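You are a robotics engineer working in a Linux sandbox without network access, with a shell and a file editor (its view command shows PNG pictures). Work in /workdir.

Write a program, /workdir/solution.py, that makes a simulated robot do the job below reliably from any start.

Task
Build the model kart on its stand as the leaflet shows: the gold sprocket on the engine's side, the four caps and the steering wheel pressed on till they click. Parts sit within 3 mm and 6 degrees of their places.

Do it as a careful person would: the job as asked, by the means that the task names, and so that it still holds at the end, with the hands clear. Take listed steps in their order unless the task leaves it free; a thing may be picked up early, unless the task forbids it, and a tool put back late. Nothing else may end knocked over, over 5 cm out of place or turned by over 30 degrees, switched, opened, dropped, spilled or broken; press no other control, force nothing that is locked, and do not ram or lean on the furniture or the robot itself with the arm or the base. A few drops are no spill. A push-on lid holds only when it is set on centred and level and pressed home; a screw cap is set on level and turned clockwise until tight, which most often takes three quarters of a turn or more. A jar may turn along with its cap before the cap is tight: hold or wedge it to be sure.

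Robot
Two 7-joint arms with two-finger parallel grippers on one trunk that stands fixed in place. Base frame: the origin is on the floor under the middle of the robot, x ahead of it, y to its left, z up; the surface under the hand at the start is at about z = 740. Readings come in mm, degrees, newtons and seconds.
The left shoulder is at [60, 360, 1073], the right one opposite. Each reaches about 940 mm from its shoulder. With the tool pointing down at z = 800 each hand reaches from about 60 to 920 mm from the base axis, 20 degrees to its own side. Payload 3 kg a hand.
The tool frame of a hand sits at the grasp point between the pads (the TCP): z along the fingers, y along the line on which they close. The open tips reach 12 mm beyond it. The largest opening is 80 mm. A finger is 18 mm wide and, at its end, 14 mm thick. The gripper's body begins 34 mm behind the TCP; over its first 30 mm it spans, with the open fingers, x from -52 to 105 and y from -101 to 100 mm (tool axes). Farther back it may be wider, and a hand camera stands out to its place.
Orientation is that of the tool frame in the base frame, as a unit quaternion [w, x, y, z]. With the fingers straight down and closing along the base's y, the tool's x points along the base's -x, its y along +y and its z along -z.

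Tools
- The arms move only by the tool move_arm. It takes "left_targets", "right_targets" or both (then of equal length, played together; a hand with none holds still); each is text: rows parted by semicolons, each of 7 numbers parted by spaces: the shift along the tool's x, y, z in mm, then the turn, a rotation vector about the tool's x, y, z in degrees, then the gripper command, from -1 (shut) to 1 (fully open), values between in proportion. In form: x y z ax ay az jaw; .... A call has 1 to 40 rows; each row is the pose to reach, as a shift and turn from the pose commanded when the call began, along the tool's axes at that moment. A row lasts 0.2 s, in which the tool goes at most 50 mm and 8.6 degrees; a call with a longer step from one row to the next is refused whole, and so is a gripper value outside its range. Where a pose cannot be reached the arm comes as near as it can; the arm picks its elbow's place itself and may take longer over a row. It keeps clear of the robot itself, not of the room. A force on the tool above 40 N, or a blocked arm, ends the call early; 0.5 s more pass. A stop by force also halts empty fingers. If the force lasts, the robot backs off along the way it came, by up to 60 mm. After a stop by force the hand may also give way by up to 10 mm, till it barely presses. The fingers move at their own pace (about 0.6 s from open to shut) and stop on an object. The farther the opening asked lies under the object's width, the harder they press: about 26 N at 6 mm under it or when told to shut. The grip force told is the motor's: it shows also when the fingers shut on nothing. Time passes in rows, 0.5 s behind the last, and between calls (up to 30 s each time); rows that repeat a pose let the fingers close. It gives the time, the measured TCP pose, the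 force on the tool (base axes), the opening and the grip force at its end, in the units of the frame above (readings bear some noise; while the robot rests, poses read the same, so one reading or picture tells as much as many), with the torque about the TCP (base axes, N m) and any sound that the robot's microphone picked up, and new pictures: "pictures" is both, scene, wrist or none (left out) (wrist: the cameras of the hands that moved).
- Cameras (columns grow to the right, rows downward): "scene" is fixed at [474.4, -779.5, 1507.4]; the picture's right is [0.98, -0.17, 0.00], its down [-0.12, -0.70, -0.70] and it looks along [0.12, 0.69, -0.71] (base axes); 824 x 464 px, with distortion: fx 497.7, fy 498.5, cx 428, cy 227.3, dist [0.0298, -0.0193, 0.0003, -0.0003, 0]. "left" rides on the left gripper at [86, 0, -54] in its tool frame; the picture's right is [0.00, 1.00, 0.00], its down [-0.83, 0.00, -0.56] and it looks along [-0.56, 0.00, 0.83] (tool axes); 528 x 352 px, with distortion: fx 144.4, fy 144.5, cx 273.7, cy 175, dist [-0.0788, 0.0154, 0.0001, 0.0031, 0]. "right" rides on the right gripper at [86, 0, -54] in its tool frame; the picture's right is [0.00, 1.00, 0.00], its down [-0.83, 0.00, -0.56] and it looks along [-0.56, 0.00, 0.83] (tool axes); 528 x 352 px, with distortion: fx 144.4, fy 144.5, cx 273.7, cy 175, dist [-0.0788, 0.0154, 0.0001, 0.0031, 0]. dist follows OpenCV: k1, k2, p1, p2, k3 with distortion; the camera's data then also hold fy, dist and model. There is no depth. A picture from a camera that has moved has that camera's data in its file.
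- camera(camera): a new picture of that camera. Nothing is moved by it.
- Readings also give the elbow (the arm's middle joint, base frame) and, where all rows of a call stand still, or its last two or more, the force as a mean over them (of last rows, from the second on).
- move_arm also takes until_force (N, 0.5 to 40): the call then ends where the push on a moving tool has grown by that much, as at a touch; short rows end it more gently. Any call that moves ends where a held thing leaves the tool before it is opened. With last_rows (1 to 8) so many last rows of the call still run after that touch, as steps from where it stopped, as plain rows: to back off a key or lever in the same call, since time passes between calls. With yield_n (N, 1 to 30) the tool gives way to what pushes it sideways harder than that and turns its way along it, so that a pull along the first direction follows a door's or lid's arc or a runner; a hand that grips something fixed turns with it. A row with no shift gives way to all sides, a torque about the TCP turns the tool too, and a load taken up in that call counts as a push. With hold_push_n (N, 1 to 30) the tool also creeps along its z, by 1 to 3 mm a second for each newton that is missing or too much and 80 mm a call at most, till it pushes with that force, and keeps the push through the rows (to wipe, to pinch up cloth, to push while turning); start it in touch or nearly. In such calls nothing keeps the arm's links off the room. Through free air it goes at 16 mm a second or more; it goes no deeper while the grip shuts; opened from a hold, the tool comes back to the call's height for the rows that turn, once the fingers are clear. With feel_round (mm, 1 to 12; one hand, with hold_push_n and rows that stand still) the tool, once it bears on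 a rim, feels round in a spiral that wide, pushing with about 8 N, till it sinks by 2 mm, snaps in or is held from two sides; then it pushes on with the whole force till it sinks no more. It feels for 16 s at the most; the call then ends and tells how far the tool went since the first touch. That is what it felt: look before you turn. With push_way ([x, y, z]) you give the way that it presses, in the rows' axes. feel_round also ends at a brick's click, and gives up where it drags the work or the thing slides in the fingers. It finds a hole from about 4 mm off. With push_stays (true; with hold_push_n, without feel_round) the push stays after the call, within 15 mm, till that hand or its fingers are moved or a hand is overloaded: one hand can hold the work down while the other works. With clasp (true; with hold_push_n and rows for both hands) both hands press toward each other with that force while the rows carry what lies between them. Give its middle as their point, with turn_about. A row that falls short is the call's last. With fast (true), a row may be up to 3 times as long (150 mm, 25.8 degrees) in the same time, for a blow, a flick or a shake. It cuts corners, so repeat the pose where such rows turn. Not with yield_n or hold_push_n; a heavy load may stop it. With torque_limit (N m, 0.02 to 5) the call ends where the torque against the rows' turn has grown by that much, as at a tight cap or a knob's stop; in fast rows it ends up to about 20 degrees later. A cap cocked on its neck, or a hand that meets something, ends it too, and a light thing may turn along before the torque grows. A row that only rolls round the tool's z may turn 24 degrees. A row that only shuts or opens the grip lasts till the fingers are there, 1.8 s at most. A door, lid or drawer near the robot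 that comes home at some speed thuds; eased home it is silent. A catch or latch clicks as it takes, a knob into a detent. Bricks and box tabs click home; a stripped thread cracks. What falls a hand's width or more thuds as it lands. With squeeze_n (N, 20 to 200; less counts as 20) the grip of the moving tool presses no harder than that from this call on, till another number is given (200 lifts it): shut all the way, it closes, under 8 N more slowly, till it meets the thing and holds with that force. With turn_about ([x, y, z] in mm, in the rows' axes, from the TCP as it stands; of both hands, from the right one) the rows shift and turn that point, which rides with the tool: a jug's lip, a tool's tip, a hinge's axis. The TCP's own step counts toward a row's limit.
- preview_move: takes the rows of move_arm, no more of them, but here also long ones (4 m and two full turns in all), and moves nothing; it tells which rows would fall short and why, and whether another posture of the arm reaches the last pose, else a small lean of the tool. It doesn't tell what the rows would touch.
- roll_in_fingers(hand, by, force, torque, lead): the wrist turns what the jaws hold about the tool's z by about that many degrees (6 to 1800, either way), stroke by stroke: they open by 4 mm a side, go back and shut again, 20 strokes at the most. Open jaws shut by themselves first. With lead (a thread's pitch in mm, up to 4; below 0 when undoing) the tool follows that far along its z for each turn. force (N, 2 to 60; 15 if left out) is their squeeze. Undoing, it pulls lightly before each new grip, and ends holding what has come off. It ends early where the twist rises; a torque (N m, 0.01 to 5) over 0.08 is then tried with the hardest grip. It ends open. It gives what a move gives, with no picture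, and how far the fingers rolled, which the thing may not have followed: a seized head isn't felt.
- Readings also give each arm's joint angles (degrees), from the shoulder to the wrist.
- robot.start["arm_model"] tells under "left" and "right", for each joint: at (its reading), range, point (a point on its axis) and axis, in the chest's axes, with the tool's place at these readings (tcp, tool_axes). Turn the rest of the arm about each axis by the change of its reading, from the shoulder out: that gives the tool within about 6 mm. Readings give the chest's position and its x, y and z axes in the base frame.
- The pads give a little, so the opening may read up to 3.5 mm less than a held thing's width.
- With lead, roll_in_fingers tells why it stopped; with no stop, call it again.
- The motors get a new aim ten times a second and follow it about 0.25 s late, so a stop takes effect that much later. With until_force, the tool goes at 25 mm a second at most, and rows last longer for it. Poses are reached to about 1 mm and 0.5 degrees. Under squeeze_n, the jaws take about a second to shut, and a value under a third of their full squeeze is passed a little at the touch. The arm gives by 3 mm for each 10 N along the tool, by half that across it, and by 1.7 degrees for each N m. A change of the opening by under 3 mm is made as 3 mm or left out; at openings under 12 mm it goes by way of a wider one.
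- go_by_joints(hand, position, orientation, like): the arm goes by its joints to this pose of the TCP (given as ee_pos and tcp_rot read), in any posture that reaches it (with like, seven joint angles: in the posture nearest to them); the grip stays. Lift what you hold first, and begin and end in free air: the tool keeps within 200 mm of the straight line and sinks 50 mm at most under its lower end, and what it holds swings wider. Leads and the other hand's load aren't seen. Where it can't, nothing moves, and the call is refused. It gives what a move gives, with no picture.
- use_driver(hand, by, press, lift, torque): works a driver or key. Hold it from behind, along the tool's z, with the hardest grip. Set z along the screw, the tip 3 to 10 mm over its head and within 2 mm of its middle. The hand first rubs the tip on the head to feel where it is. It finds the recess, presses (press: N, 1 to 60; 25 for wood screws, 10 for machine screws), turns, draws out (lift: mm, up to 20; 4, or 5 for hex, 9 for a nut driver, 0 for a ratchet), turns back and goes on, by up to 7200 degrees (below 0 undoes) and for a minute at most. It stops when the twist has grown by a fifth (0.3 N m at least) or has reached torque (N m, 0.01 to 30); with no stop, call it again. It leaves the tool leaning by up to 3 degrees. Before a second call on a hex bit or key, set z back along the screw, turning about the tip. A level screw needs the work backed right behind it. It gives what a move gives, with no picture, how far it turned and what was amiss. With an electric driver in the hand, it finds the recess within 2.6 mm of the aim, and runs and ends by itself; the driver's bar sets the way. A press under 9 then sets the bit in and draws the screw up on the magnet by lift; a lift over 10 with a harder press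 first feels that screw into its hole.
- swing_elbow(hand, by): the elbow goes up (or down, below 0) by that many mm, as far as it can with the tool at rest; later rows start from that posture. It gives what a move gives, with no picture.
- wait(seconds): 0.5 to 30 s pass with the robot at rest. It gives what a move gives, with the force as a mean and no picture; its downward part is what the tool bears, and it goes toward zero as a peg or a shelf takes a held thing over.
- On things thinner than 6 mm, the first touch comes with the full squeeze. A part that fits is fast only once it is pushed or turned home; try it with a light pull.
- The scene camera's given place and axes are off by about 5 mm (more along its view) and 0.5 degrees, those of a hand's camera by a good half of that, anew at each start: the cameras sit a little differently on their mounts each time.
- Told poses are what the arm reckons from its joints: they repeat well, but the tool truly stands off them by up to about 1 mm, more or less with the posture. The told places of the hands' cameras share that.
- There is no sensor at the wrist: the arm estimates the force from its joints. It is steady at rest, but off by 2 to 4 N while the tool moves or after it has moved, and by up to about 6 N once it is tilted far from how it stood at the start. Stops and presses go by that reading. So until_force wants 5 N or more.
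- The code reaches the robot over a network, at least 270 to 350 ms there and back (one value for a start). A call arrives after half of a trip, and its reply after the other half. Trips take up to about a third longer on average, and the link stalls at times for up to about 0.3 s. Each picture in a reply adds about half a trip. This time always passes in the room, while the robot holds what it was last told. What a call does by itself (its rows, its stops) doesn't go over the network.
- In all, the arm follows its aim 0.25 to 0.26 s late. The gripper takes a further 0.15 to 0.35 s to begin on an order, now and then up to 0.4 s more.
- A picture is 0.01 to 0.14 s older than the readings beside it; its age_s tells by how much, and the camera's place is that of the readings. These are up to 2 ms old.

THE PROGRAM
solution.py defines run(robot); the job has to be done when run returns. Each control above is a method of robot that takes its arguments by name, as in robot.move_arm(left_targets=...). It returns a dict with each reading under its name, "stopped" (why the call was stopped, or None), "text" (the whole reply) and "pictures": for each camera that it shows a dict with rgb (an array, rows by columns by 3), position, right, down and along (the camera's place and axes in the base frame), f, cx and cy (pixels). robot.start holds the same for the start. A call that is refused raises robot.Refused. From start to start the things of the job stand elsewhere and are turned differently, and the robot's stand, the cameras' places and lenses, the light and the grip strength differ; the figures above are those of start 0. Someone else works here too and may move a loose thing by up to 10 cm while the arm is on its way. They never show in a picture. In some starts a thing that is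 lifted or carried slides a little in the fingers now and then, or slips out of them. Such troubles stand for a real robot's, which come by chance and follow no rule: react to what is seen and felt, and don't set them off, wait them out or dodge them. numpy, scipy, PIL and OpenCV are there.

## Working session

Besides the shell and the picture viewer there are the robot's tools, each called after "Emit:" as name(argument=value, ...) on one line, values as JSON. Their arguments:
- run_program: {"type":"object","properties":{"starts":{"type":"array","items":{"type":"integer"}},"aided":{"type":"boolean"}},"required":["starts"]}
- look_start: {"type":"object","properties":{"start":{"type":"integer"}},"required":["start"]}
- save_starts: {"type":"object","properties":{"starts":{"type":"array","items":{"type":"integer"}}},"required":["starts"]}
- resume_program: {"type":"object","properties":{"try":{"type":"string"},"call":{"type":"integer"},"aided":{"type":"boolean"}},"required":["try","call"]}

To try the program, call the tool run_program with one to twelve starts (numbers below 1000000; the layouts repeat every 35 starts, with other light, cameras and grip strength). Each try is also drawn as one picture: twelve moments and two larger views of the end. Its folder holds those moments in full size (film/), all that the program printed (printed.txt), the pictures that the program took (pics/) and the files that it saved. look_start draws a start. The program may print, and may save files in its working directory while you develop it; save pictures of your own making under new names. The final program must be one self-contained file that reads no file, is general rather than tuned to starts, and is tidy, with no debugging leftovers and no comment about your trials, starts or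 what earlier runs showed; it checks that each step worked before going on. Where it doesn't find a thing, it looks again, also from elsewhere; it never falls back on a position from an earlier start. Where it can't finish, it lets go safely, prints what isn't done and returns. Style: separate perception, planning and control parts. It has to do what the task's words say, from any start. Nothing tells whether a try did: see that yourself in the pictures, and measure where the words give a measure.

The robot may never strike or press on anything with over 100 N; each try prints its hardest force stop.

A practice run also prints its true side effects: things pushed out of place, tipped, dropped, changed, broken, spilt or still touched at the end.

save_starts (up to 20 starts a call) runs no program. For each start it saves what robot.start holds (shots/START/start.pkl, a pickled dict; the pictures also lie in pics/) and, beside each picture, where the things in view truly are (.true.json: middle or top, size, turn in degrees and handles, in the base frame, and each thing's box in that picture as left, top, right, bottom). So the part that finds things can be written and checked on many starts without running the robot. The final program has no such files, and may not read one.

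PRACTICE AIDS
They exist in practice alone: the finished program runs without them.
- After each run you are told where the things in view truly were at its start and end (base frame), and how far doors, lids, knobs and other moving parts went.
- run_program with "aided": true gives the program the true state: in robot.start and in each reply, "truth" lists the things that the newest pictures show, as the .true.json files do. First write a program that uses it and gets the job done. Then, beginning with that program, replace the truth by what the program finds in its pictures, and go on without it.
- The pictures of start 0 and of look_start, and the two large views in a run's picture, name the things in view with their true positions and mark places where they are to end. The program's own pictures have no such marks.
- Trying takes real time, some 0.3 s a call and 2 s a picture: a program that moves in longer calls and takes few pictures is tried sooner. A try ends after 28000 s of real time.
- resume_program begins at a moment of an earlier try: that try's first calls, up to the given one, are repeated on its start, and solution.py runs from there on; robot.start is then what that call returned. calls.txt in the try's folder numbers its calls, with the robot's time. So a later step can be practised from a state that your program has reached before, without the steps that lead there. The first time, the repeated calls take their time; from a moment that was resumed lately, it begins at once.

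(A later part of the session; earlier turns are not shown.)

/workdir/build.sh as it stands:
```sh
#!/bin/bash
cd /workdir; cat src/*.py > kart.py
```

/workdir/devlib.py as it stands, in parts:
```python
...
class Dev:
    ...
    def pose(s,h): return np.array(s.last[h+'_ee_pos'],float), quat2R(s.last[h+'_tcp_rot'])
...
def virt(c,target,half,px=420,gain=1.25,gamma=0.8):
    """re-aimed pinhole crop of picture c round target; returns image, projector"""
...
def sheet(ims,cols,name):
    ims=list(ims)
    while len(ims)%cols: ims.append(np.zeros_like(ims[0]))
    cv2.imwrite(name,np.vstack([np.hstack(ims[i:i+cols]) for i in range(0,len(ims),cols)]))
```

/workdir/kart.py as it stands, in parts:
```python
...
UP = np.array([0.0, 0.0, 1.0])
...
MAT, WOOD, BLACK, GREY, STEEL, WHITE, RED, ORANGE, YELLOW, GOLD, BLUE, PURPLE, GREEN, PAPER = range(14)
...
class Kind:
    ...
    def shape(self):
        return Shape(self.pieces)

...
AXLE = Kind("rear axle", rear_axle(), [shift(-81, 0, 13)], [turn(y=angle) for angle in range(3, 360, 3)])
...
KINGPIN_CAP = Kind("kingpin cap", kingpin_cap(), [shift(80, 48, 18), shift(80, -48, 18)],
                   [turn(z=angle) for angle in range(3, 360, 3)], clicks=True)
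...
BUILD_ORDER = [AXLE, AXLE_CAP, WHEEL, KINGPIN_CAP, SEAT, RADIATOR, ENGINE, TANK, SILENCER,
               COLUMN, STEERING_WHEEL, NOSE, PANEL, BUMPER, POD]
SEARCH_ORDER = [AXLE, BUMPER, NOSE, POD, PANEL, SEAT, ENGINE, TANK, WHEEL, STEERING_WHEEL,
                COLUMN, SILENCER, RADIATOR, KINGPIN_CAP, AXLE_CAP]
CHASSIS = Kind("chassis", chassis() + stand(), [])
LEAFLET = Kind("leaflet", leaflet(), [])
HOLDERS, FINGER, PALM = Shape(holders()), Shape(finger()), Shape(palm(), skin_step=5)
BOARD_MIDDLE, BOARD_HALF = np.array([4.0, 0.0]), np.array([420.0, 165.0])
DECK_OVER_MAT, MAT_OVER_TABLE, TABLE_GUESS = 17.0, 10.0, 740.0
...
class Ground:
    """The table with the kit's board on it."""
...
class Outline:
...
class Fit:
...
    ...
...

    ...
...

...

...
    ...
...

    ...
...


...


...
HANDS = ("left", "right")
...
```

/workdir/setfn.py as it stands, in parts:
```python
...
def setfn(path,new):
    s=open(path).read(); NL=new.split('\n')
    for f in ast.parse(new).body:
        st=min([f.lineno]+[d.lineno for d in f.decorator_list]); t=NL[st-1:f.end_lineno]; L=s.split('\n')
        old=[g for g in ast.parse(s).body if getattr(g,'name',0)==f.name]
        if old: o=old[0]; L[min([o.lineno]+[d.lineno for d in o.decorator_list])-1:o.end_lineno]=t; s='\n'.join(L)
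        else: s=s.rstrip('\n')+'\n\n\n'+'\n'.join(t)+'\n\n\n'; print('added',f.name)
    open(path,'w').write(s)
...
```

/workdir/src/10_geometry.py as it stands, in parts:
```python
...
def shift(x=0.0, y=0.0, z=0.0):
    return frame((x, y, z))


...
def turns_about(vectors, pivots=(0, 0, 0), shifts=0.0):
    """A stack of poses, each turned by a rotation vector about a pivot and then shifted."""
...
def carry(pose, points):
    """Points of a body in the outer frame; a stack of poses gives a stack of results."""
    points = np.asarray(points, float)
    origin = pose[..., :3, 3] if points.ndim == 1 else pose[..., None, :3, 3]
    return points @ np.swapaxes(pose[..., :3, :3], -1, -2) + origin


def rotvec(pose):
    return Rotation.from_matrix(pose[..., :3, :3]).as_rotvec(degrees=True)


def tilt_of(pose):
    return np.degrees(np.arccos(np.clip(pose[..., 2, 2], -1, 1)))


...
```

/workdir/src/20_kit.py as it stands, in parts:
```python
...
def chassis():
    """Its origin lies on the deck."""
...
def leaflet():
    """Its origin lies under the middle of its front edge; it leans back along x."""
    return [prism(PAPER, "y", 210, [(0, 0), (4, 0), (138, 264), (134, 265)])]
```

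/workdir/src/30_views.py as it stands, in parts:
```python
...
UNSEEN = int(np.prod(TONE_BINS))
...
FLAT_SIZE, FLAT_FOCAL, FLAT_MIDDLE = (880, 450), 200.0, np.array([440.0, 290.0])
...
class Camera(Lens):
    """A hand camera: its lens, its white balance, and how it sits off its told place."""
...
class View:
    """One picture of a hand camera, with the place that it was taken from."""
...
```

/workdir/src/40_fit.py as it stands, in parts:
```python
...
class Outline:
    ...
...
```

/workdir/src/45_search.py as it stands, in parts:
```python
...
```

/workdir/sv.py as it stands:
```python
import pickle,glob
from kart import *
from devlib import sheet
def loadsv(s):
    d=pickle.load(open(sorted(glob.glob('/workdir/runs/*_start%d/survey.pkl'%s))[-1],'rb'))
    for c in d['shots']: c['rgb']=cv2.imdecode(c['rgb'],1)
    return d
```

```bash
        tones[~self.camera.holds(self.camera.sources, 1)] = UNSEEN
        tones[[0, -1]] = tones[:, [0, -1]] = UNSEEN
        for shape, pose in self.fingers:
            self.blank(tones, shape, pose, 2.0)
        return tones

    def blank(self, tones, shape, pose, margin):
        """Marks the flat tones that a body covers as unseen."""
        for piece in shape.pieces:
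            spots = carry(pose, piece.core) @ self.flat[:, :3].T + self.flat[:, 3]
            if spots[:, 2].min() > 10:
                hull = cv2.convexHull(np.rint(spots[:, :2] / spots[:, 2:]).astype(np.int32))
                rim = (piece.rounding + margin) * FLAT_FOCAL / spots[:, 2].mean()
                cv2.fillConvexPoly(tones, hull, UNSEEN)
                cv2.polylines(tones, [hull], True, UNSEEN, max(1, round(2 * rim)))


def mat_middle(pictures):
    """Where the green mat lies, roughly, from pictures of any cameras; None if it doesn't show."""
    grid = np.stack(np.meshgrid(np.arange(100.0, 1200, 10), np.arange(-900.0, 900, 10),
                                TABLE_GUESS + MAT_OVER_TABLE), axis=-1)[:, :, 0]
    green = np.zeros(grid.shape[:2], bool)
    for picture in pictures:
        local = carry(inverse(camera_pose(picture)), grid.reshape(-1, 3)).reshape(grid.shape)
        pixels = Lens(picture).project(local)
        inside = (unit(local)[..., 2] > 0.45) & np.all((pixels > 0) & (pixels < picture["rgb"].shape[1::-1]), axis=-1)
        green |= inside & greenish(sample(cv2.GaussianBlur(picture["rgb"], (0, 0), 1), pixels))
    patches, count = ndimage.label(ndimage.binary_opening(ndimage.binary_closing(green, iterations=2), iterations=2))
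    if count == 0:
        return None
    mat = grid[patches == np.argmax(np.bincount(patches.ravel())[1:]) + 1]
    return (mat.min(0) + mat.max(0)) / 2


E
cat > src/40_fit.py <<'E'
# ======================================================================================
# Perception: fitting a shape to the edges in pictures
# ======================================================================================

def first_hit(bodies, eye, rays):
    """Depth and paint of what rays meet first among (shape, pose) bodies."""
    depth, paint = np.full(len(rays), np.inf), np.full(len(rays), -1)
    for shape, pose in bodies:
        new_depth, new_paint = shape.cast(carry(inverse(pose), eye), rays @ pose[:3, :3])
        paint = np.where(new_depth < depth, new_paint, paint)
        depth = np.minimum(depth, new_depth)
    return depth, paint


class Outline:
    """The points at which a body should show an edge in a view; they can be carried along a little."""

    def __init__(self, view, shape, pose, others=(), most=200):
        self.view = view
        rows, points, outward = shape.contours(carry(inverse(pose), view.eye))
        keep = np.flatnonzero(view.camera.holds(view.project(carry(pose, points))))
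        stride = len(keep) // most + 1
        keep = keep[::stride]
        edges, points, outward = shape.edges[rows[keep]], points[keep], outward[keep]
        away = np.linalg.norm(carry(pose, points) - view.eye, axis=1)
        beside = carry(pose, points + outward * (0.7 * away / view.camera.focal[0])[:, None])
        depth, behind = first_hit([(shape, pose), *others], view.eye, unit(beside - view.eye))
        inside = shape.colours[edges[:, 13].astype(int)]
        seen = (depth > away - 1.5) & (behind != inside)
        self.own_points, self.own_outward, self.inside = points[seen], outward[seen], inside[seen]
        points, along = carry(pose, self.own_points), edges[seen, 3:6] @ pose[:3, :3].T
        pixels = view.project(points)
        along = (view.project(points + 0.1 * along) - pixels) / 0.1
        across = (view.project(points + 0.1 * self.own_outward @ pose[:3, :3].T) - pixels) / 0.1
        normals = unit(np.c_[-along[:, 1], along[:, 0]])
        self.normals = normals * np.sign(dot(normals, across))[:, None]
        self.scale = np.maximum(dot(self.normals, across), 1e-3)
        self.length = np.linalg.norm(along, axis=1) * edges[seen, 14] * stride

    def edges(self, points, reach):
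        """For each point: how far outward the picture's edge lies (pixels), and how clear it is."""
        steps = np.arange(-reach - 2, reach + 2.01, 0.5)
        strips = sample(self.view.image, self.view.project(points)[:, None] + steps[:, None] * self.normals[:, None])
        slope = np.linalg.norm(np.sqrt(strips[:, 4:-2] + 8) - np.sqrt(strips[:, 2:-4] + 8), axis=2)
        before, here, after = slope[:, :-2], slope[:, 1:-1], slope[:, 2:]
        places = steps[4:-4] + 0.25 * (before - after) / np.minimum(before - 2 * here + after, -1e-6)
        clear = np.where((here >= before) & (here > after), np.clip(here / (here + 0.7) * 2 - 0.4, 0, 1), 0)
        votes = VOTES[self.inside[:, None], tones_of(strips)]
        drop = np.where(self.inside[:, None] == STEEL, 0.7, np.clip(votes[:, 1:-7] - votes[:, 7:-1], -1, 1))
        clear = clear * np.maximum(0.4 + 0.6 * drop, 0.1)
        best = np.argmax(clear * np.exp(-0.5 * (np.clip(places, -99, 99) / (0.6 * reach)) ** 2), axis=1)
        rows = np.arange(len(best))
        return np.where(clear[rows, best] > 0, places[rows, best], 0), clear[rows, best]

    def measure(self, pose, pivot, reach):
        """Normal equations for a shift of the body and a turn about the pivot; agreeing and whole length."""
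        if len(self.own_points) == 0:
            return np.zeros((6, 6)), np.zeros(6), np.zeros(2)
        points, outward = carry(pose, self.own_points), self.own_outward @ pose[:3, :3].T
        offsets, clear = self.edges(points, reach)
        tolerance = max(0.5, 0.4 * reach)
        weights = clear / (1 + (offsets / tolerance) ** 2) ** 2 * np.minimum(self.length, 8) / 8
        weights *= (self.scale / (0.6 * tolerance)) ** 2
        slopes = np.c_[outward, np.radians(np.cross(points - pivot, outward))]
        agreeing = self.length @ (clear * np.exp(-0.5 * (offsets / 0.7) ** 2))
        return (slopes.T @ (slopes * weights[:, None]), slopes.T @ (weights * offsets / self.scale),
                np.array([agreeing, self.length.sum()]))


class Prior:
    """What is known of a pose beforehand: its spread in mm and degrees along and about given axes."""

    def __init__(self, pose, spread, axes=np.eye(3)):
        self.pose = pose
        both = np.kron(np.eye(2), axes)
        self.firmness = both @ np.diag(1 / np.array(spread, float) ** 2) @ both.T

    def pull(self, pose, point):
        miss = np.r_[carry(self.pose, point) - carry(pose, point), rotvec(self.pose @ inverse(pose))]
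        return self.firmness @ miss


class Fit:
    """The pose at which a shape's outline lies on the edges in some views, and how well it does."""

    def __init__(self, shape, prior, views, others=(), reaches=(3, 2, 1.5), point=None, start=None, most=200):
        point = shape.centre if point is None else point
        pose = prior.pose if start is None else start
        for reach in reaches:
            outlines = [Outline(view, shape, pose, [*view.fingers, *others], most) for view in views]
            for _ in range(3):
                pivot = carry(pose, point)
                firmness, pull, lengths = map(sum, zip(*(outline.measure(pose, pivot, reach) for outline in outlines)))
                step = np.linalg.solve(firmness + prior.firmness, pull + prior.pull(pose, point))
                pose = nudged(pose, 1.2 * step, pivot)
        self.pose, self.firmness = pose, firmness
        self.length, self.agreement = lengths[1], lengths[0] / (lengths[1] + 10)


def calibrate(views, chassis_pose=None):
    """Corrects a camera's mount by the fingers in its views and, once that is known, by the chassis."""
    camera = views[0].camera
    still = copy.copy(views[0])
    still.image = np.mean([view.image for view in views], axis=0)
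    firmness = np.diag(1 / np.array([3, 3, 3, 0.3, 0.3, 0.3]) ** 2)

    def improve(reach, pose):
        matrix, vector = np.zeros((12, 12)), np.zeros(12)
        matrix[:6, :6], vector[:6], matrix[6:, 6:] = firmness, -firmness @ camera.offset, 0.01 * np.eye(6)
        terms = [(still, *finger, 2.0) for finger in still.fingers]
        terms += [(view, CHASSIS.shape, pose, 0.15) for view in views if pose is not None
                  and np.linalg.norm(view.eye - pose[:3, 3]) < 330]
        agreement = 0
        for view, shape, place, weight in terms:
            view.remount()
            outline = Outline(view, shape, place, view.fingers if shape is not FINGER else (), 300)
            own_matrix, own_vector, lengths = outline.measure(place, view.eye, reach)
            link = np.c_[-np.kron(np.eye(2), view.pose[:3, :3]), np.eye(6) * (shape is not FINGER)]
            link[:3, 9:] = np.radians(np.cross(np.eye(3), view.eye - place[:3, 3])).T * (shape is not FINGER)
            matrix += weight * link.T @ own_matrix @ link
            vector += weight * link.T @ own_vector
            agreement += lengths[0]
        step = 1.2 * np.linalg.solve(matrix, vector)
        camera.offset = camera.offset + step[:6]
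        return agreement, pose if pose is None else nudged(pose, step[6:], pose[:3, 3])

    if chassis_pose is None:
        trials = []
        for start in itertools.product((-3.5, 0, 3.5), repeat=2):
            camera.offset = np.array([*start, 0, 0, 0, 0.0])
            trials.append(([improve(reach, None)[0] for reach in (4, 4, 3, 3, 2, 2, 1.5)][-1], camera.offset))
        camera.offset = max(trials, key=lambda trial: trial[0])[1]
    else:
        for reach in (2, 2, 1.5, 1.5, 1.5):
            chassis_pose = improve(reach, chassis_pose)[1]
    for view in views:
        view.remount()


E
sed -i 's/^import functools/import copy\nimport functools/' src/10_geometry.py
cat > src/45_search.py <<'E'
# ======================================================================================
# Perception: finding parts by their paints
# ======================================================================================

def spread_directions(count):
    heights = 1 - (2 * np.arange(count) + 1) / count
    angles = np.arange(count) * np.pi * (3 - np.sqrt(5))
    return np.c_[np.sqrt(1 - heights ** 2) * np.cos(angles), np.sqrt(1 - heights ** 2) * np.sin(angles), heights]


def evenly(weights, count):
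    """Rows picked in proportion to their weights, in an order in which each beginning is a fair share."""
    ticks = (np.arange(count) * 0.618034 + 0.3) % 1 * weights.sum()
    return np.minimum(np.searchsorted(np.cumsum(weights), ticks), len(weights) - 1)


def levelled(up):
    """The least turn that brings a direction upright."""
    axis = np.cross(up, UP)
    axis = unit(axis) if np.linalg.norm(axis) > 1e-6 else np.array([1.0, 0, 0])
    return turn(*(axis * np.degrees(np.arccos(np.clip(up[2], -1, 1)))))


DIRECTIONS = spread_directions(150).astype(np.float32)
IS_INSIDE = np.arange(72) % 3 != 2


class Looks:
    """How a shape looks from all sides: spots on it with their paints, and spots just beside it."""

    def __init__(self, shape):
        self.shape = shape
        sides = [self._spots(direction) for direction in DIRECTIONS]
        self.spots = np.array([np.c_[spots, np.ones(len(spots))].T for spots, _ in sides], np.float32)
        self.paints = np.array([paints for _, paints in sides])
        self.rests = self._rests()
        self.anchors = [self._anchor(rest[2, :3]) for rest in self.rests]
        self.hull = np.vstack([shape.corners[::len(shape.corners) // 80 + 1], shape.skin[evenly(shape.skin_area, 80)]])

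    def _visible(self, eye, count):
        shape = self.shape
        facing = np.maximum(dot(shape.skin_normal, unit(eye - shape.skin)), 0) * shape.skin_area
        rows = evenly(facing, count)
        depth = shape.cast(eye, unit(shape.skin[rows] - eye))[0]
        return rows[np.abs(depth - np.linalg.norm(shape.skin[rows] - eye, axis=1)) < 1.5]

    def _spots(self, direction):
        shape = self.shape
        eye = shape.centre + direction * max(200, 2 * shape.radius)
        spots, paints = np.zeros((len(IS_INSIDE), 3)), np.zeros(len(IS_INSIDE), int)
        rows = self._visible(eye, 240)
        rarity = np.bincount(shape.skin_colour[rows])[shape.skin_colour[rows]] ** -0.4
        rows = rows[evenly(rarity * np.where(shape.skin_colour[rows] == STEEL, 0.6, 1), IS_INSIDE.sum())]
        spots[IS_INSIDE], paints[IS_INSIDE] = shape.skin[rows], shape.skin_colour[rows]
        rows, points, outward = shape.contours(eye)
        picks = evenly(shape.edges[rows, 14], 160)
        beside = points[picks] + outward[picks] * (2.2 + 0.012 * shape.radius)
        free = np.isinf(shape.cast(eye, unit(beside - eye))[0])
        free &= np.isinf(shape.cast(eye, unit((beside + points[picks]) / 2 - eye))[0])
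        chosen = evenly(free + 1e-9, (~IS_INSIDE).sum())
        spots[~IS_INSIDE] = beside[chosen]
        paints[~IS_INSIDE] = shape.colours[shape.edges[rows[picks[chosen]], 13].astype(int)]
        return spots, paints

    def _rests(self):
        """The poses in which the shape can lie on the plane z = 0, the upright one first."""
        shape = self.shape
        middle = np.average(shape.skin, axis=0, weights=shape.skin_area)
        faces = ConvexHull(shape.corners).equations
        heights = -(faces[:, :3] @ middle + faces[:, 3])
        feet = middle + heights[:, None] * faces[:, :3]
        steady = np.array([(faces[:, :3] @ foot + faces[:, 3]).max() < 0.03 for foot in feet])
        ups = [UP]
        for face in np.argsort(heights):
            if steady[face] and (np.array(ups) @ -faces[face, :3]).max() < np.cos(np.radians(24)):
                ups.append(-faces[face, :3])
        return np.array([shift(z=-(shape.corners @ up).min()) @ levelled(up) for up in ups])

    def _anchor(self, up):
        """A point in the midst of a patch of one paint, as seen from above, and that paint."""
        shape = self.shape
        eye = shape.centre + 400 * up
        rows = self._visible(eye, 60)
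        ring = spread_directions(40)[10:30] * [1, 1, 0] @ levelled(up)[:3, :3]
        around = shape.skin[rows, None] + np.vstack([2.5 * ring, 5 * ring])
        paints = shape.cast(eye, unit(around.reshape(-1, 3) - eye))[1].reshape(len(rows), -1)
        own = shape.skin_colour[rows]
        worth = (paints == own[:, None]).mean(1) * np.where(own == STEEL, 0.6, np.where(own > WHITE, 1.2, 1))
        best = np.argmax(worth - 0.001 * np.linalg.norm(shape.skin[rows] - shape.centre, axis=1))
        return shape.skin[rows[best]], own[best]


@functools.cache
def looks_of(kind):
    return Looks(kind.shape)


class Gallery:
    """Views in which parts are looked for; what is already accounted for gets blanked."""

    def __init__(self, views, known=()):
        self.views = views
        self.tones = np.array([view.flat_tones() for view in views])
        self.flats = np.array([view.flat for view in views], np.float32)
        self.eyes = np.array([view.eye for view in views])
        self.unblanked = self.tones[:, ::4, ::4] != UNSEEN
        self.known = []
        for shape, pose in known:
            self.claim(shape, pose)

    def claim(self, shape, pose):
        self.known.append((shape, pose))
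        for view, tones in zip(self.views, self.tones):
            view.blank(tones, shape, pose, 0.5)

    @staticmethod
    def _pixels(spots):
        depth = np.maximum(spots[..., 2, :], 1e-3)
        return (np.clip(spots[..., 1, :] / depth + 0.5, 0, FLAT_SIZE[1] - 1).astype(np.int32),
                np.clip(spots[..., 0, :] / depth + 0.5, 0, FLAT_SIZE[0] - 1).astype(np.int32))

    def nearest(self, points, count):
        """For each point, the numbers of the nearest views that show it."""
        rows, columns = self._pixels(self.flats @ np.c_[points, np.ones(len(points))].T.astype(np.float32))
        shown = self.unblanked[np.arange(len(self.views))[:, None], rows // 4, columns // 4]
        return np.argsort(cdist(points, self.eyes) + 1000 * ~shown.T, axis=1)[:, :count]

    def votes_at(self, points, numbers, paint):
        """The mean vote for a paint at each point, over the given views."""
        spots = self.flats[numbers] @ np.c_[points, np.ones(len(points))].astype(np.float32)[:, None, :, None]
        tones = self.tones[(numbers[..., None], *self._pixels(spots))][..., 0]
        return VOTES[paint, tones].sum(1) / ((tones != UNSEEN).sum(1) + 0.5)

    def likeness(self, looks, poses, numbers, count=len(IS_INSIDE)):
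        """From -1 to 1: how much each pose looks like what its views show."""
        signs = np.where(IS_INSIDE, 1.0, -1.6)[:count].astype(np.float32)
        out = np.empty(len(poses))
        for first in range(0, len(poses), 2000):
            some, views = poses[first:first + 2000].astype(np.float32), numbers[first:first + 2000]
            eyes = (self.eyes[views] - carry(some, looks.shape.centre)[:, None]).astype(np.float32)
            sides = np.argmax(eyes @ some[:, :3, :3] @ DIRECTIONS.T, axis=2)
            spots = self.flats[views] @ some[:, None] @ looks.spots[sides, :, :count]
            tones = self.tones[(views[..., None], *self._pixels(spots))]
            weights = 1 / np.linalg.norm(eyes, axis=2)
            votes = VOTES[looks.paints[sides, :count], tones]
            votes = np.where(signs < 0, votes + 0.6 * (tones != UNSEEN), votes)
            seen = (tones != UNSEEN) @ (signs > 0).astype(np.float32) / (signs > 0).sum()
            out[first:first + 2000] = ((votes @ signs * weights).sum(1) / (signs > 0).sum()
                                       / ((0.75 * seen + 0.25) * weights).sum(1))
        return out


def distinct(kind, poses, scores, count, apart, turned):
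    """The best poses, leaving out those that lie near a better one."""
    centres, kept = carry(poses, kind.shape.centre), []
    free = np.argsort(-scores)[:40 * count]
    twins = kind.symmetries[::max(1, len(kind.symmetries) // 24), :3, :3]
    while len(free) and len(kept) < count:
        kept.append(free[0])
        traces = np.einsum("nij,mij->nm", poses[free, :3, :3], poses[free[0], :3, :3] @ twins).max(1)
        near = np.linalg.norm(centres[free] - centres[free[0]], axis=1) < apart
        free = free[~(near & (traces > 1 + 2 * np.cos(np.radians(turned))))]
    return poses[kept]


class Sighting:
    """Where a part was found, and how sure that is."""

    def __init__(self, kind, pose, likeness, agreement, oddness):
        self.kind, self.pose, self.likeness, self.agreement = kind, pose, likeness, agreement
        self.score = likeness + agreement - oddness

    @property
    def body(self):
        return self.kind.shape, self.pose

    @property
    def centre(self):
        return carry(self.pose, self.kind.shape.centre)


class Search:
    """Looks for one kind of part on the ground, within some distance of a point."""

    def __init__(self, gallery, ground, kind, upright=False):
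        self.gallery, self.ground, self.kind, self.looks = gallery, ground, kind, looks_of(kind)
        self.rests = 1 if upright else len(self.looks.rests)
        self.random = np.random.default_rng(0)

    def best(self, cells, hints=()):
        """The best sighting over ground cells; hints are poses to be tried in any case."""
        poses = np.array([*self._seeds(cells), *hints])
        if len(poses) == 0:
            return None
        poses, scores = self._refined(poses)
        rivals = distinct(self.kind, poses, scores, 5, 5, 20)
        return max(map(self.settled, rivals), key=lambda sighting: sighting.score)

    def _seeds(self, cells):
        gallery, looks, shape = self.gallery, self.looks, self.kind.shape
        numbers = gallery.nearest(cells + 15 * UP, 3)
        yaws = turns_about(np.outer(np.linspace(0, 360, max(12, round(0.45 * shape.radius)), endpoint=False), UP))
        poses, views, ups = [], [], np.zeros((0, 3))
        for number, (rest, (anchor, paint)) in enumerate(zip(looks.rests[:self.rests], looks.anchors)):
            if len(ups) and (ups @ (rest @ self.kind.symmetries)[:, 2, :3].T).max() > 0.98:
                continue
            ups = np.vstack([ups, rest[2, :3]])
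            rest = shift(z=self.kind.raised * (number == 0)) @ rest
            spot = carry(rest, anchor)
            votes = gallery.votes_at(cells + spot[2] * UP, numbers, paint)
            rows = np.argsort(-votes)[:1500]
            rows = rows[votes[rows] > -0.2]
            placed = np.tile(yaws @ shift(-spot[0], -spot[1]) @ rest, (len(rows), 1, 1, 1)).astype(np.float32)
            placed[..., :3, 3] += cells[rows, None]
            poses.append(placed.reshape(-1, 4, 4))
            views.append(np.repeat(numbers[rows], len(yaws), axis=0))
        poses, views = np.concatenate(poses), np.concatenate(views)
        rows = np.argsort(-gallery.likeness(looks, poses, views[:, :2], 18))[:3000]
        return distinct(self.kind, poses[rows].astype(float), gallery.likeness(looks, poses[rows], views[rows]), 40, 8, 30)

    def _oddness(self, poses):
        """How much poses speak against themselves by sinking into the ground, floating or leaning."""
        gaps = self.ground.clearance(carry(poses, self.looks.hull)).min(1)
        leans = np.degrees(np.arccos(np.clip(poses[:, 2, :3] @ self.looks.rests[:, 2, :3].T, -1, 1)))
        leans = np.minimum(leans, 30) / 30 + 0.4 * (np.arange(leans.shape[1]) > 0)
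        return 0.03 * np.maximum(-gaps - 1, 0) + 0.01 * np.clip(gaps - 1 - self.kind.raised, 0, 12) + 0.05 * leans.min(1)

    def _refined(self, poses):
        gallery, looks, shape = self.gallery, self.looks, self.kind.shape
        swing = min(14, 400 / shape.radius)
        for size, count in ((1, 40), (0.8, 40), (0.7, 30), (0.5, 20), (0.4, 20), (0.3, 14), (0.2, 14), (0.15, 14)):
            centres = carry(poses, shape.centre)
            steps = self.random.normal(size=(len(poses), 20, 6)) * size * (self.random.random((len(poses), 20, 6)) < 0.5)
            steps[:, 0] = 0
            turns = np.einsum("nij,nkj->nki", poses[:, :3, :3], steps[..., 3:] * self._swings())
            tried = turns_about(turns.reshape(-1, 3), np.repeat(centres, 20, axis=0), 3.5 * steps[..., :3].reshape(-1, 3))
            tried = tried @ np.repeat(poses, 20, axis=0)
            scores = gallery.likeness(looks, tried, np.repeat(gallery.nearest(centres, 5), 20, axis=0))
            scores = (scores - self._oddness(tried)).reshape(-1, 20)
            order = np.argsort(-scores.max(1))[:count]
            poses, scores = tried.reshape(-1, 20, 4, 4)[order, scores.argmax(1)[order]], scores.max(1)[order]
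        return poses, scores

    def _swings(self):
        """How far to try turning about each of the shape's axes: less where its ends would swing wide."""
        half = (self.kind.shape.high - self.kind.shape.low) / 2
        return np.minimum(16, 330 / np.sqrt((half ** 2).sum() - half ** 2))

    def settled(self, pose):
        """Fits the edges, with the part resting flat on the ground if that does about as well as leaning."""
        gallery, shape = self.gallery, self.kind.shape
        numbers = gallery.nearest(carry(pose, shape.centre)[None], 5)
        views = [gallery.views[number] for number in numbers[0]]
        others = nearby(gallery.known, carry(pose, shape.centre), shape.radius + 80)
        fits = [Fit(shape, Prior(pose, (3, 3, 3, 8, 8, 8)), views, others)]
        resting = self._resting(fits[0].pose)
        if resting is not None:
            fits.append(Fit(shape, Prior(resting, (3, 3, 0.4, 0.1, 0.1, 8)), views, others, (2, 1.5)))
        fit = fits[-1] if fits[-1].agreement > 0.9 * fits[0].agreement else fits[0]
        likeness = gallery.likeness(self.looks, fit.pose[None], numbers)[0]
        return Sighting(self.kind, fit.pose, likeness, fit.agreement, self._oddness(fit.pose[None])[0])

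    def _resting(self, pose):
        """The pose laid flat on its nearest side, if it lies nearly so and wholly on one level."""
        ups = self.looks.rests[:, 2, :3] @ pose[:3, :3].T
        up, centre = ups[np.argmax(ups[:, 2] + 0.01 * (np.arange(len(ups)) == 0))], carry(pose, self.kind.shape.centre)
        pose = shift(*centre) @ levelled(up) @ shift(*-centre) @ pose
        corners = carry(pose, self.kind.shape.corners)
        gap = (corners[:, 2] - self.ground.height(corners)).min()
        if up[2] < np.cos(np.radians(12)):
            return None
        return shift(z=-gap) @ pose if abs(gap) < 3 else pose


def nearby(bodies, point, distance):
    return [(shape, pose) for shape, pose in bodies
            if np.linalg.norm(carry(pose, shape.centre) - point) < distance + shape.radius]


def ground_cells(ground, middle, half, step=4.0):
    """Points on the ground within a rectangle."""
    axes = [np.arange(centre - reach, centre + reach, step) for centre, reach in zip(middle, half)]
    cells = np.stack(np.meshgrid(*axes, 0.0), axis=-1).reshape(-1, 3)
    cells[:, 2] = ground.height(cells)
    return cells


E
sed -i 's/^from scipy.spatial import ConvexHull, cKDTree/from scipy.spatial import ConvexHull, cKDTree\nfrom scipy.spatial.distance import cdist/' src/10_geometry.py
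cp kart.py kart_old.py; sed -i 's/^import kart$/import kart_old as kart/; s/^from kart import/from kart_old import/' mfit.py
./build.sh; cat > t.py <<'E'
import time; t=time.time()
from sv import *
print('import',time.time()-t)
for k in BUILD_ORDER+[CHASSIS,LEAFLET]:
    t=time.time(); L=looks_of(k); print(k.name,round(time.time()-t,1),len(k.shape.planes),[np.round(r[2,:3],1).tolist() for r in L.rests][:8],len(L.rests),[int(a[1]) for a in L.anchors][:8])
E
python t.py
```

```text
added holders
added leaflet
import 0.47698330879211426
rear axle 0.3 500 [[0.0, 0.0, 1.0], [0.6, 0.0, 0.8], [0.9, 0.0, 0.4], [1.0, 0.0, -0.2], [-0.6, 0.0, 0.8], [0.7, 0.0, -0.7], [-0.9, 0.0, 0.4], [0.2, 0.0, -1.0]] 12 [2, 2, 2, 2, 2, 2, 2, 2]
axle cap 0.1 32 [[0.0, 0.0, 1.0], [0.0, -1.0, 0.0], [0.0, 1.0, 0.0], [0.0, 0.0, -1.0], [1.0, 0.0, 0.0], [-1.0, 0.0, 0.0]] 6 [7, 7, 7, 7, 7, 7]
front wheel 0.2 214 [[0.0, 0.0, 1.0], [0.0, -1.0, 0.0], [0.0, 0.4, 0.9], [0.9, 0.4, -0.0], [-0.9, 0.4, 0.0], [0.0, 0.4, -0.9], [0.5, 0.3, 0.8], [-0.5, 0.3, 0.8]] 15 [2, 3, 2, 3, 2, 2, 2, 2]
kingpin cap 0.1 50 [[0.0, 0.0, 1.0], [0.0, 0.0, -1.0], [1.0, -0.3, 0.0], [0.7, -0.7, -0.0], [1.0, 0.3, 0.0], [0.3, -1.0, 0.0], [0.7, 0.7, 0.0], [-0.3, -1.0, 0.0]] 22 [8, 8, 8, 8, 8, 8, 8, 8]
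seat 0.2 130 [[0.0, 0.0, 1.0], [1.0, 0.0, 0.2], [-0.6, 0.0, -0.8], [0.0, -1.0, 0.0], [0.0, 1.0, 0.0], [0.0, -0.8, 0.6], [0.0, 0.8, 0.6]] 7 [2, 2, 2, 2, 2, 2, 2]
radiator 0.1 42 [[0.0, 0.0, 1.0], [-1.0, 0.0, -0.1], [1.0, 0.0, -0.1], [0.0, 1.0, 0.0], [0.0, -1.0, 0.0], [0.0, 0.4, -0.9], [0.0, -0.4, -0.9]] 7 [3, 3, 3, 3, 3, 3, 3]
engine 0.1 88 [[0.0, 0.0, 1.0], [0.0, -1.0, -0.0], [0.0, 1.0, -0.0], [1.0, 0.0, -0.3], [-0.9, 0.0, 0.4], [-0.5, 0.0, -0.9], [0.0, 0.0, -1.0]] 7 [12, 12, 12, 12, 6, 4, 12]
fuel tank 0.1 42 [[0.0, 0.0, 1.0], [0.0, 1.0, 0.0], [0.0, -1.0, 0.0], [1.0, 0.0, 0.0], [-1.0, 0.0, 0.0], [0.0, 0.6, -0.8], [0.0, -0.6, -0.8], [0.6, 0.0, -0.8]] 14 [5, 5, 5, 5, 5, 5, 5, 5]
silencer 0.1 138 [[0.0, 0.0, 1.0], [-1.0, 0.0, 0.1], [1.0, 0.0, 0.1], [0.0, 0.0, -1.0], [0.0, 0.8, 0.6], [0.0, -0.8, 0.6]] 6 [4, 2, 2, 2, 4, 4]
steering column 0.1 54 [[0.0, 0.0, 1.0], [0.0, -1.0, -0.1], [0.0, 1.0, -0.1], [-1.0, 0.0, -0.3], [1.0, 0.0, -0.1]] 5 [11, 3, 3, 3, 11]
steering wheel 0.3 242 [[0.0, 0.0, 1.0], [0.5, 0.0, -0.9], [-0.9, 0.0, 0.4], [0.0, -0.7, 0.8], [0.0, 0.7, 0.8], [-0.5, -0.7, 0.5], [-0.5, 0.7, 0.5]] 7 [6, 2, 6, 6, 2, 2, 6]
nose cone 0.1 44 [[0.0, 0.0, 1.0], [0.0, 0.0, -1.0], [-0.6, 0.0, 0.8], [1.0, 0.0, 0.0], [-1.0, 0.0, 0.0]] 5 [6, 6, 6, 6, 6]
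number panel 0.1 34 [[0.0, 0.0, 1.0], [-0.8, 0.0, -0.6], [1.0, 0.0, 0.1], [0.0, -1.0, 0.0], [0.0, 1.0, 0.0], [0.4, 0.0, -0.9]] 6 [8, 6, 8, 6, 6, 6]
rear bumper 0.1 60 [[0.0, 0.0, 1.0], [-1.0, 0.0, 0.0], [1.0, 0.0, 0.0], [0.0, 0.0, -1.0], [0.0, -1.0, 0.0], [0.0, 1.0, 0.0]] 6 [2, 2, 2, 2, 2, 2]
side pod 0.1 38 [[0.0, 0.0, 1.0], [0.0, 0.0, -1.0], [0.0, 1.0, 0.0], [0.0, -0.8, 0.6], [0.0, -1.0, 0.0], [1.0, 0.0, 0.0], [-1.0, 0.0, 0.0]] 7 [6, 6, 6, 6, 6, 6, 6]
chassis 1.1 1036 [[0.0, 0.0, 1.0], [0.0, 0.0, -1.0]] 2 [10, 10]
leaflet 0.5 6 [[0.0, 0.0, 1.0], [0.9, 0.0, -0.5], [-0.9, 0.0, 0.5], [0.0, -1.0, 0.0], [0.0, 1.0, 0.0]] 5 [13, 13, 13, 13, 13]
```

```bash
cd /workdir; export OMP_NUM_THREADS=1 OPENBLAS_NUM_THREADS=1
cat > src/50_world.py <<'E'
# ======================================================================================
# Perception: what lies where
# ======================================================================================

SURE_SCORE = 0.7


def find_leaflet(gallery, ground):
    """The pose of the leaflet behind the board, or None."""
    face = [(0.51 * z, y, z) for z in (8, 25, 45) for y in np.linspace(-203, 203, 9)]
    beside = [(-8, y, 0) for y in np.linspace(-200, 200, 9)] + [(0.51 * z, y, z) for z in (8, 25, 45) for y in (-220, 220)]
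    signs = np.r_[np.ones(len(face)) / len(face), -np.ones(len(beside)) / len(beside)]
    best = np.array([*ground.pose[:2, 3] + [BOARD_HALF[1] + 70, 0], 0.0])
    for reach, counts in (((70, 360, 12), (15, 37, 7)), ((10, 20, 4), (9, 9, 9))):
        tried = best + list(itertools.product(*map(np.linspace, -np.array(reach), reach, counts)))
        poses = turns_about(np.outer(tried[:, 2], UP), shifts=np.c_[tried[:, :2], np.full(len(tried), ground.table)])
        points = carry(poses, face + beside).reshape(-1, 3)
        scores = gallery.votes_at(points, gallery.nearest(points, 3), PAPER).reshape(len(poses), -1) @ signs
        best = tried[np.argmax(scores)]
    return poses[np.argmax(scores)] if scores.max() > 0.3 else None


class World:
    """The chassis, the things round it, and the parts that are still loose or already fitted."""

    def __init__(self):
        self.cameras = {}
        self.chassis = self.ground = self.leaflet = None
        self.loose, self.fitted = [], []

    def bodies(self, without=None):
        fixed = [(CHASSIS.shape, self.chassis), (HOLDERS, self.ground.pose)]
        fixed += [(LEAFLET.shape, self.leaflet)] if self.leaflet is not None else []
        return (fixed + [(kind.shape, self.chassis @ place) for kind, place in self.fitted]
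                + [part.body for part in self.loose if part is not without])

    def gallery(self, views, without=None):
        return Gallery(views, [body for body in self.bodies(without) if body[0] is not HOLDERS])

    def set_up(self, shots, middle):
        """Calibrates the cameras and finds the chassis and the leaflet; gives the views, or None."""
        views = {}
        for hand, taken in shots.items():
            self.cameras[hand] = camera = Camera([picture for picture, _ in taken])
            views[hand] = [View(camera, picture, opening) for picture, opening in taken]
            calibrate(views[hand])
        every = [view for group in views.values() for view in group]
        level = Ground(shift(*middle + DECK_OVER_MAT * UP))
        cells = ground_cells(level, middle[:2], (150, 150), 6)
        found = Search(Gallery(every), level, CHASSIS, upright=True).best(cells)
        if found is None or found.score < SURE_SCORE:
            return None
        for group in views.values():
            calibrate(group, found.pose)
        near = sorted(every, key=lambda view: np.linalg.norm(view.eye - found.centre))[:10]
        self.chassis = Fit(CHASSIS.shape, Prior(found.pose, (2, 2, 2, 1, 1, 1)), near, reaches=(2, 1.5), most=400).pose
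        self.ground = Ground(self.chassis)
        self.leaflet = find_leaflet(Gallery(every), self.ground)
        return every

    def missing(self, kind):
        return (len(kind.places) - sum(fitted is kind for fitted, _ in self.fitted)
                - sum(part.kind is kind for part in self.loose))

    def take_stock(self, views):
        """Looks all over the table for the parts that are not accounted for."""
        gallery = self.gallery(views)
        cells = ground_cells(self.ground, self.ground.pose[:2, 3], (330, 640))
        for kind in SEARCH_ORDER:
            for _ in range(self.missing(kind)):
                found = Search(gallery, self.ground, kind).best(cells)
                if found is not None and found.score > SURE_SCORE:
                    self.loose.append(found)
                    gallery.claim(*found.body)


E
./build.sh; cat >> sv.py <<'E'
import time
from devlib import virt
TN={'rear axle':'kart rear axle','front wheel':'kart front wheel','seat':'kart seat','radiator':'kart radiator','engine':'kart engine','fuel tank':'kart fuel tank','silencer':'kart silencer','rear bumper':'kart rear bumper','steering wheel':'kart steering wheel'}
def cdict(v):
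    R=v.pose[:3,:3]; c=v.camera; return dict(rgb=np.clip(v.image,0,255).astype(np.uint8),position=v.eye,right=R[:,0],down=R[:,1],along=R[:,2],f=c.focal[0],fy=c.focal[1],cx=c.middle[0],cy=c.middle[1],dist=c.dist)
def overlay(v,bodies,target,half,px=200,others=(),text=''):
    im,pr=virt(cdict(v),target,half,px,1.3,.75)
    for i,(sh,W) in enumerate(bodies):
        o=Outline(v,sh,W,[b for j,b in enumerate(bodies) if j!=i]+list(others)+v.fingers,1500)
        if len(o.own_points):
            for u in pr(carry(W,o.own_points)):
                x,y=int(round(u[0])),int(round(u[1]))
                if 0<=x<px-1 and 0<=y<px-1: im[y,x]=(0,255,255) if i%2==0 else (255,0,255)
    cv2.putText(im,text,(2,12),0,.42,(255,255,255)); return im
def truths(d):
    T={}
    for tr in d['truth']:
        for t in tr: T[t['name'],round(t['centre'][0]),round(t['centre'][1])]=t
    return list(T.values())
def versus(p,T):
    c=[t for t in T if t['name']==TN.get(p.kind.name,p.kind.name)]
    if not c: return None
    t=min(c,key=lambda t:np.linalg.norm(t['centre']-p.centre)); tw=p.pose@p.kind.symmetries[:2]
    dy=min(abs((np.degrees(np.arctan2(q[1,0],q[0,0]))-t['yaw']+180)%360-180) for q in tw) if p.kind is not KINGPIN_CAP and t['tilt']<50 else 0
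    return np.linalg.norm(t['centre']-p.centre),dy,(min(abs(tilt_of(q)-t['tilt']) for q in tw) if p.kind is not AXLE else 0),t
def setup(s):
    d=loadsv(s); W=World(); V=W.set_up({h:[(c,c['width']) for c in d['shots'] if c['cam']==h] for h in HANDS},np.array([*d['mat'],750.])); return d,W,V
E
cat > ptest.py <<'E'
from sv import *
import sys
for s in map(int,sys.argv[1:]):
    t=time.time(); d,W,V=setup(s); t1=time.time(); W.take_stock(V); T=truths(d)
    print(s,'t %.0f %.0f'%(t1-t,time.time()-t1),W.chassis[:3,3].round(1),rotvec(W.chassis).round(2),None if W.leaflet is None else (W.leaflet[:2,3].round(),rotvec(W.leaflet)[2].round()),'missing',[k.name for k in BUILD_ORDER if W.missing(k)],'min %.2f'%min(p.score for p in W.loose))
    ims=[]; G=Gallery(V)
    for p in W.loose:
        r=versus(p,T)
        if r and (r[0]>2.5 or r[1]>5 or r[2]>5) or p.score<1: print('   ',p.kind.name,'%.2f %.2f %.2f'%(p.score,p.likeness,p.agreement),p.centre.round(),'tilt %.0f'%tilt_of(p.pose),r and (np.round(r[:3],1),r[3]['centre'],r[3]['tilt']))
        for n in G.nearest(p.centre[None],2)[0]: ims.append(overlay(V[n],[p.body],p.centre,p.kind.shape.radius*1.2+4,170,text='%s %.2f %.2f'%(p.kind.name[-6:],p.likeness,p.agreement)))
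    sheet(ims,10,'v/s%d.png'%s); pickle.dump(dict(chassis=W.chassis,leaflet=W.leaflet,loose=[(p.kind.name,p.pose) for p in W.loose],off={h:c.offset for h,c in W.cameras.items()}),open('v/w%d.pkl'%s,'wb'))
E
python ptest.py 39
```

```text
39 t 5 20 [745.5 -66.7 767.7] [ 1.000e-02 -3.000e-02 -9.006e+01] (array([ 985., -187.]), np.float64(1.0)) missing ['radiator'] min 0.90
    rear axle 0.90 0.56 0.36 [784. 138. 772.] tilt 34 (array([9.4, 0.6, 0. ]), [793.0, 135.0, 770.0], 0)
    rear bumper 1.43 0.87 0.60 [786. 319. 769.] tilt 0 (array([11.1,  0.2,  0.1]), [795.0, 315.0, 764.0], 0)
    side pod 1.32 0.78 0.61 [ 606. -158.  768.] tilt 178 (array([  7.5, 179.9, 177.7]), [605.0, -158.0, 761.0], 0)
    seat 1.25 0.68 0.61 [923. 213. 777.] tilt 21 (array([10.2,  2. ,  3.3]), [932.0, 210.0, 773.0], 18)
    engine 1.03 0.61 0.45 [821. 264. 780.] tilt 0 (array([12.6,  1.7,  0. ]), [829.0, 259.0, 772.0], 0)
    front wheel 1.38 0.79 0.65 [ 851. -286.  768.] tilt 92 (array([ 1.3, 68.1, 85.2]), [850.0, -285.0, 769.0], 3)
    silencer 0.93 0.59 0.37 [ 996. -328.  749.] tilt 83 (array([639.5,  13.9,  82.9]), [733.0, 255.0, 766.0], 0)
    kingpin cap 1.35 0.81 0.59 [ 806. -278.  756.] tilt 94 (array([ 1. ,  0. , 93.7]), [807.0, -277.0, 756.0], 0)
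    kingpin cap 1.31 0.81 0.52 [ 623. -278.  758.] tilt 90 (array([183.9,   0. ,  90. ]), [807.0, -277.0, 756.0], 0)
    axle cap 1.20 0.74 0.51 [582. 226. 761.] tilt 167 (array([ 93.8,   3. , 166.7]), [583.0, 132.0, 756.0], 0)
    axle cap 0.93 0.75 0.26 [ 608. -167.  756.] tilt 10 (array([299.8,  77.7,   9.6]), [583.0, 132.0, 756.0], 0)
```

View /workdir/v/s39.png

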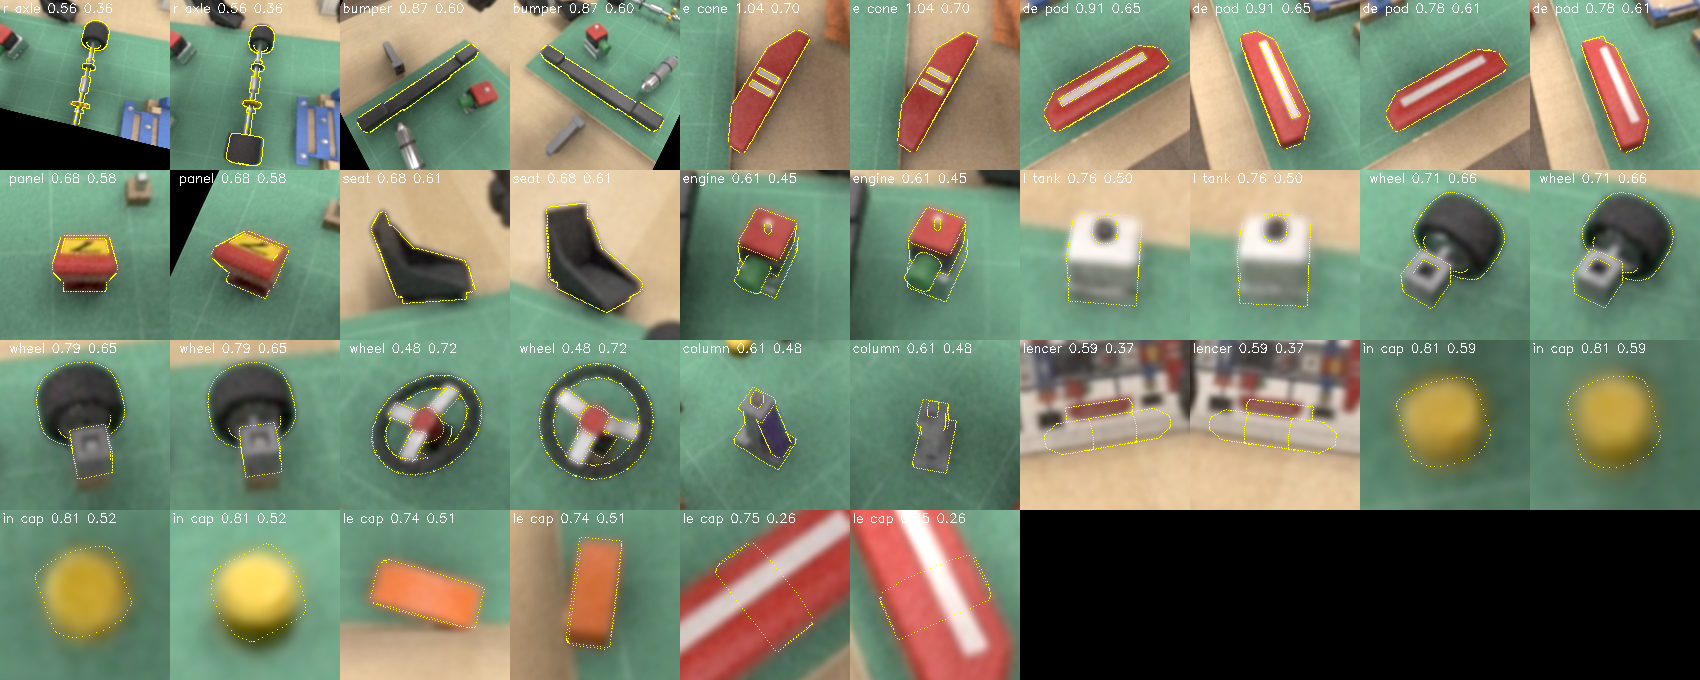

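```bash
cd /workdir; export OMP_NUM_THREADS=1 OPENBLAS_NUM_THREADS=1
cat > rep.py <<'E'
"""rep(path, old, new): exact unique replace"""
def rep(path,old,new,n=1):
    p='/workdir/src/'+path if '/' not in path else path; s=open(p).read(); assert s.count(old)>=1,('missing',old); assert n==0 or s.count(old)==n,('count',s.count(old),old); open(p,'w').write(s.replace(old,new))
import ast
def meth(path,cls,new):
    """replace or add methods of a class; new is indented by 4"""
    import textwrap
    p='/workdir/src/'+path; src=textwrap.dedent(new).strip('\n'); NL=src.split('\n')
    for f in ast.parse(src).body:
        s=open(p).read(); L=s.split('\n'); C=[c for c in ast.parse(s).body if getattr(c,'name','')==cls][0]
        st=min([f.lineno]+[d.lineno for d in f.decorator_list]); t=[('    '+l if l else l) for l in NL[st-1:f.end_lineno]]
        o=[g for g in C.body if getattr(g,'name',0)==f.name]
        if o: o=o[0]; L[min([o.lineno]+[d.lineno for d in o.decorator_list])-1:o.end_lineno]=t
        else: L[C.end_lineno:C.end_lineno]=['']+t
        open(p,'w').write('\n'.join(L))
def drop(path,name,cls=None):
    p='/workdir/src/'+path; s=open(p).read(); L=s.split('\n'); B=ast.parse(s).body
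    if cls: B=[c for c in B if getattr(c,'name','')==cls][0].body
    o=[g for g in B if getattr(g,'name',0)==name][0]; del L[min([o.lineno]+[d.lineno for d in o.decorator_list])-(2 if cls else 3):o.end_lineno]; open(p,'w').write('\n'.join(L))
def fn(path,new):
    from setfn import setfn; setfn('/workdir/src/'+path,new.strip('\n'))
E
python - <<'E'
from rep import *
rep('40_fit.py',"np.linalg.norm(np.sqrt(strips[:, 4:-2] + 8) - np.sqrt(strips[:, 2:-4] + 8), axis=2)","np.linalg.norm(strips[:, 4:-2] - strips[:, 2:-4], axis=2)")
rep('40_fit.py',"here / (here + 0.7) * 2 - 0.4","here / (here + 12) * 2 - 0.4")
rep('45_search.py',"np.where(IS_INSIDE, 1.0, -1.6)","np.where(IS_INSIDE, 1.0, -1.3)")
rep('45_search.py',"votes + 0.6 * (tones != UNSEEN)","np.maximum(votes + 0.9, 0) * (tones != UNSEEN)")
meth('30_views.py','View','''
    def blank(self, tones, shape, pose, margin):
        """Marks the flat tones that a body covers as unseen."""
        flat = self.flat @ pose
        for number, piece in enumerate(shape.pieces):
            spots = piece.core @ flat[:, :3].T + flat[:, 3]
            if spots[:, 2].min() < 20:
                spots = shape.edges[shape.edges[:, 13] == number, :3] @ flat[:, :3].T + flat[:, 3]
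                spots = spots[spots[:, 2] > 20]
            if len(spots):
                hull = cv2.convexHull(np.rint(spots[:, :2] / spots[:, 2:]).astype(np.int32))
                rim = (piece.rounding + margin) * FLAT_FOCAL / spots[:, 2].mean()
                cv2.fillConvexPoly(tones, hull, UNSEEN)
                cv2.polylines(tones, [hull], True, UNSEEN, max(1, round(2 * rim)))
''')
rep('45_search.py',"leans = np.minimum(leans, 30) / 30 + 0.4 * (np.arange(leans.shape[1]) > 0)","leans = np.minimum(leans, 30) / 30 + 1.2 * (np.arange(leans.shape[1]) > 0)")
E
./build.sh; cat > t.py <<'E'
from sv import *
ims=[]
for s in (39,40):
    d=loadsv(s)
    for h in HANDS:
        P=[c for c in d['shots'] if c['cam']==h]; cam=Camera(P); V=[View(cam,c,c['width']) for c in P]; calibrate(V); print(s,h,cam.offset.round(2),[c['width'] for c in P][:3],cam.focal,cam.middle)
        v=copy.copy(V[0]); v.image=np.mean([x.image for x in V],0); f=v.fingers; v.fingers=[]
        for sh,W in f: ims.append(overlay(v,[(sh,W)],carry(W,[0,10,-10]),35,300))
sheet(ims,4,'v/a.png')
E
python t.py
```

```text
39 left [ 4.4  -1.12  1.46 -0.05  0.08  0.22] [80.1, 80.1, 80.1] [144.4 144.5] [273.7 175. ]
39 right [-1.25 -1.3  -4.02 -0.05 -0.07 -0.25] [80.1, 80.1, 80.1] [144.4 144.5] [273.7 175. ]
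40 left [-1.28  0.6   2.96 -0.15 -0.21 -0.26] [79.9, 79.9, 79.9] [144.4 144.5] [273.7 175. ]
40 right [ 3.62 -0.97 -4.45 -0.11 -0.01 -0.24] [79.9, 79.9, 79.9] [144.4 144.5] [273.7 175. ]
```

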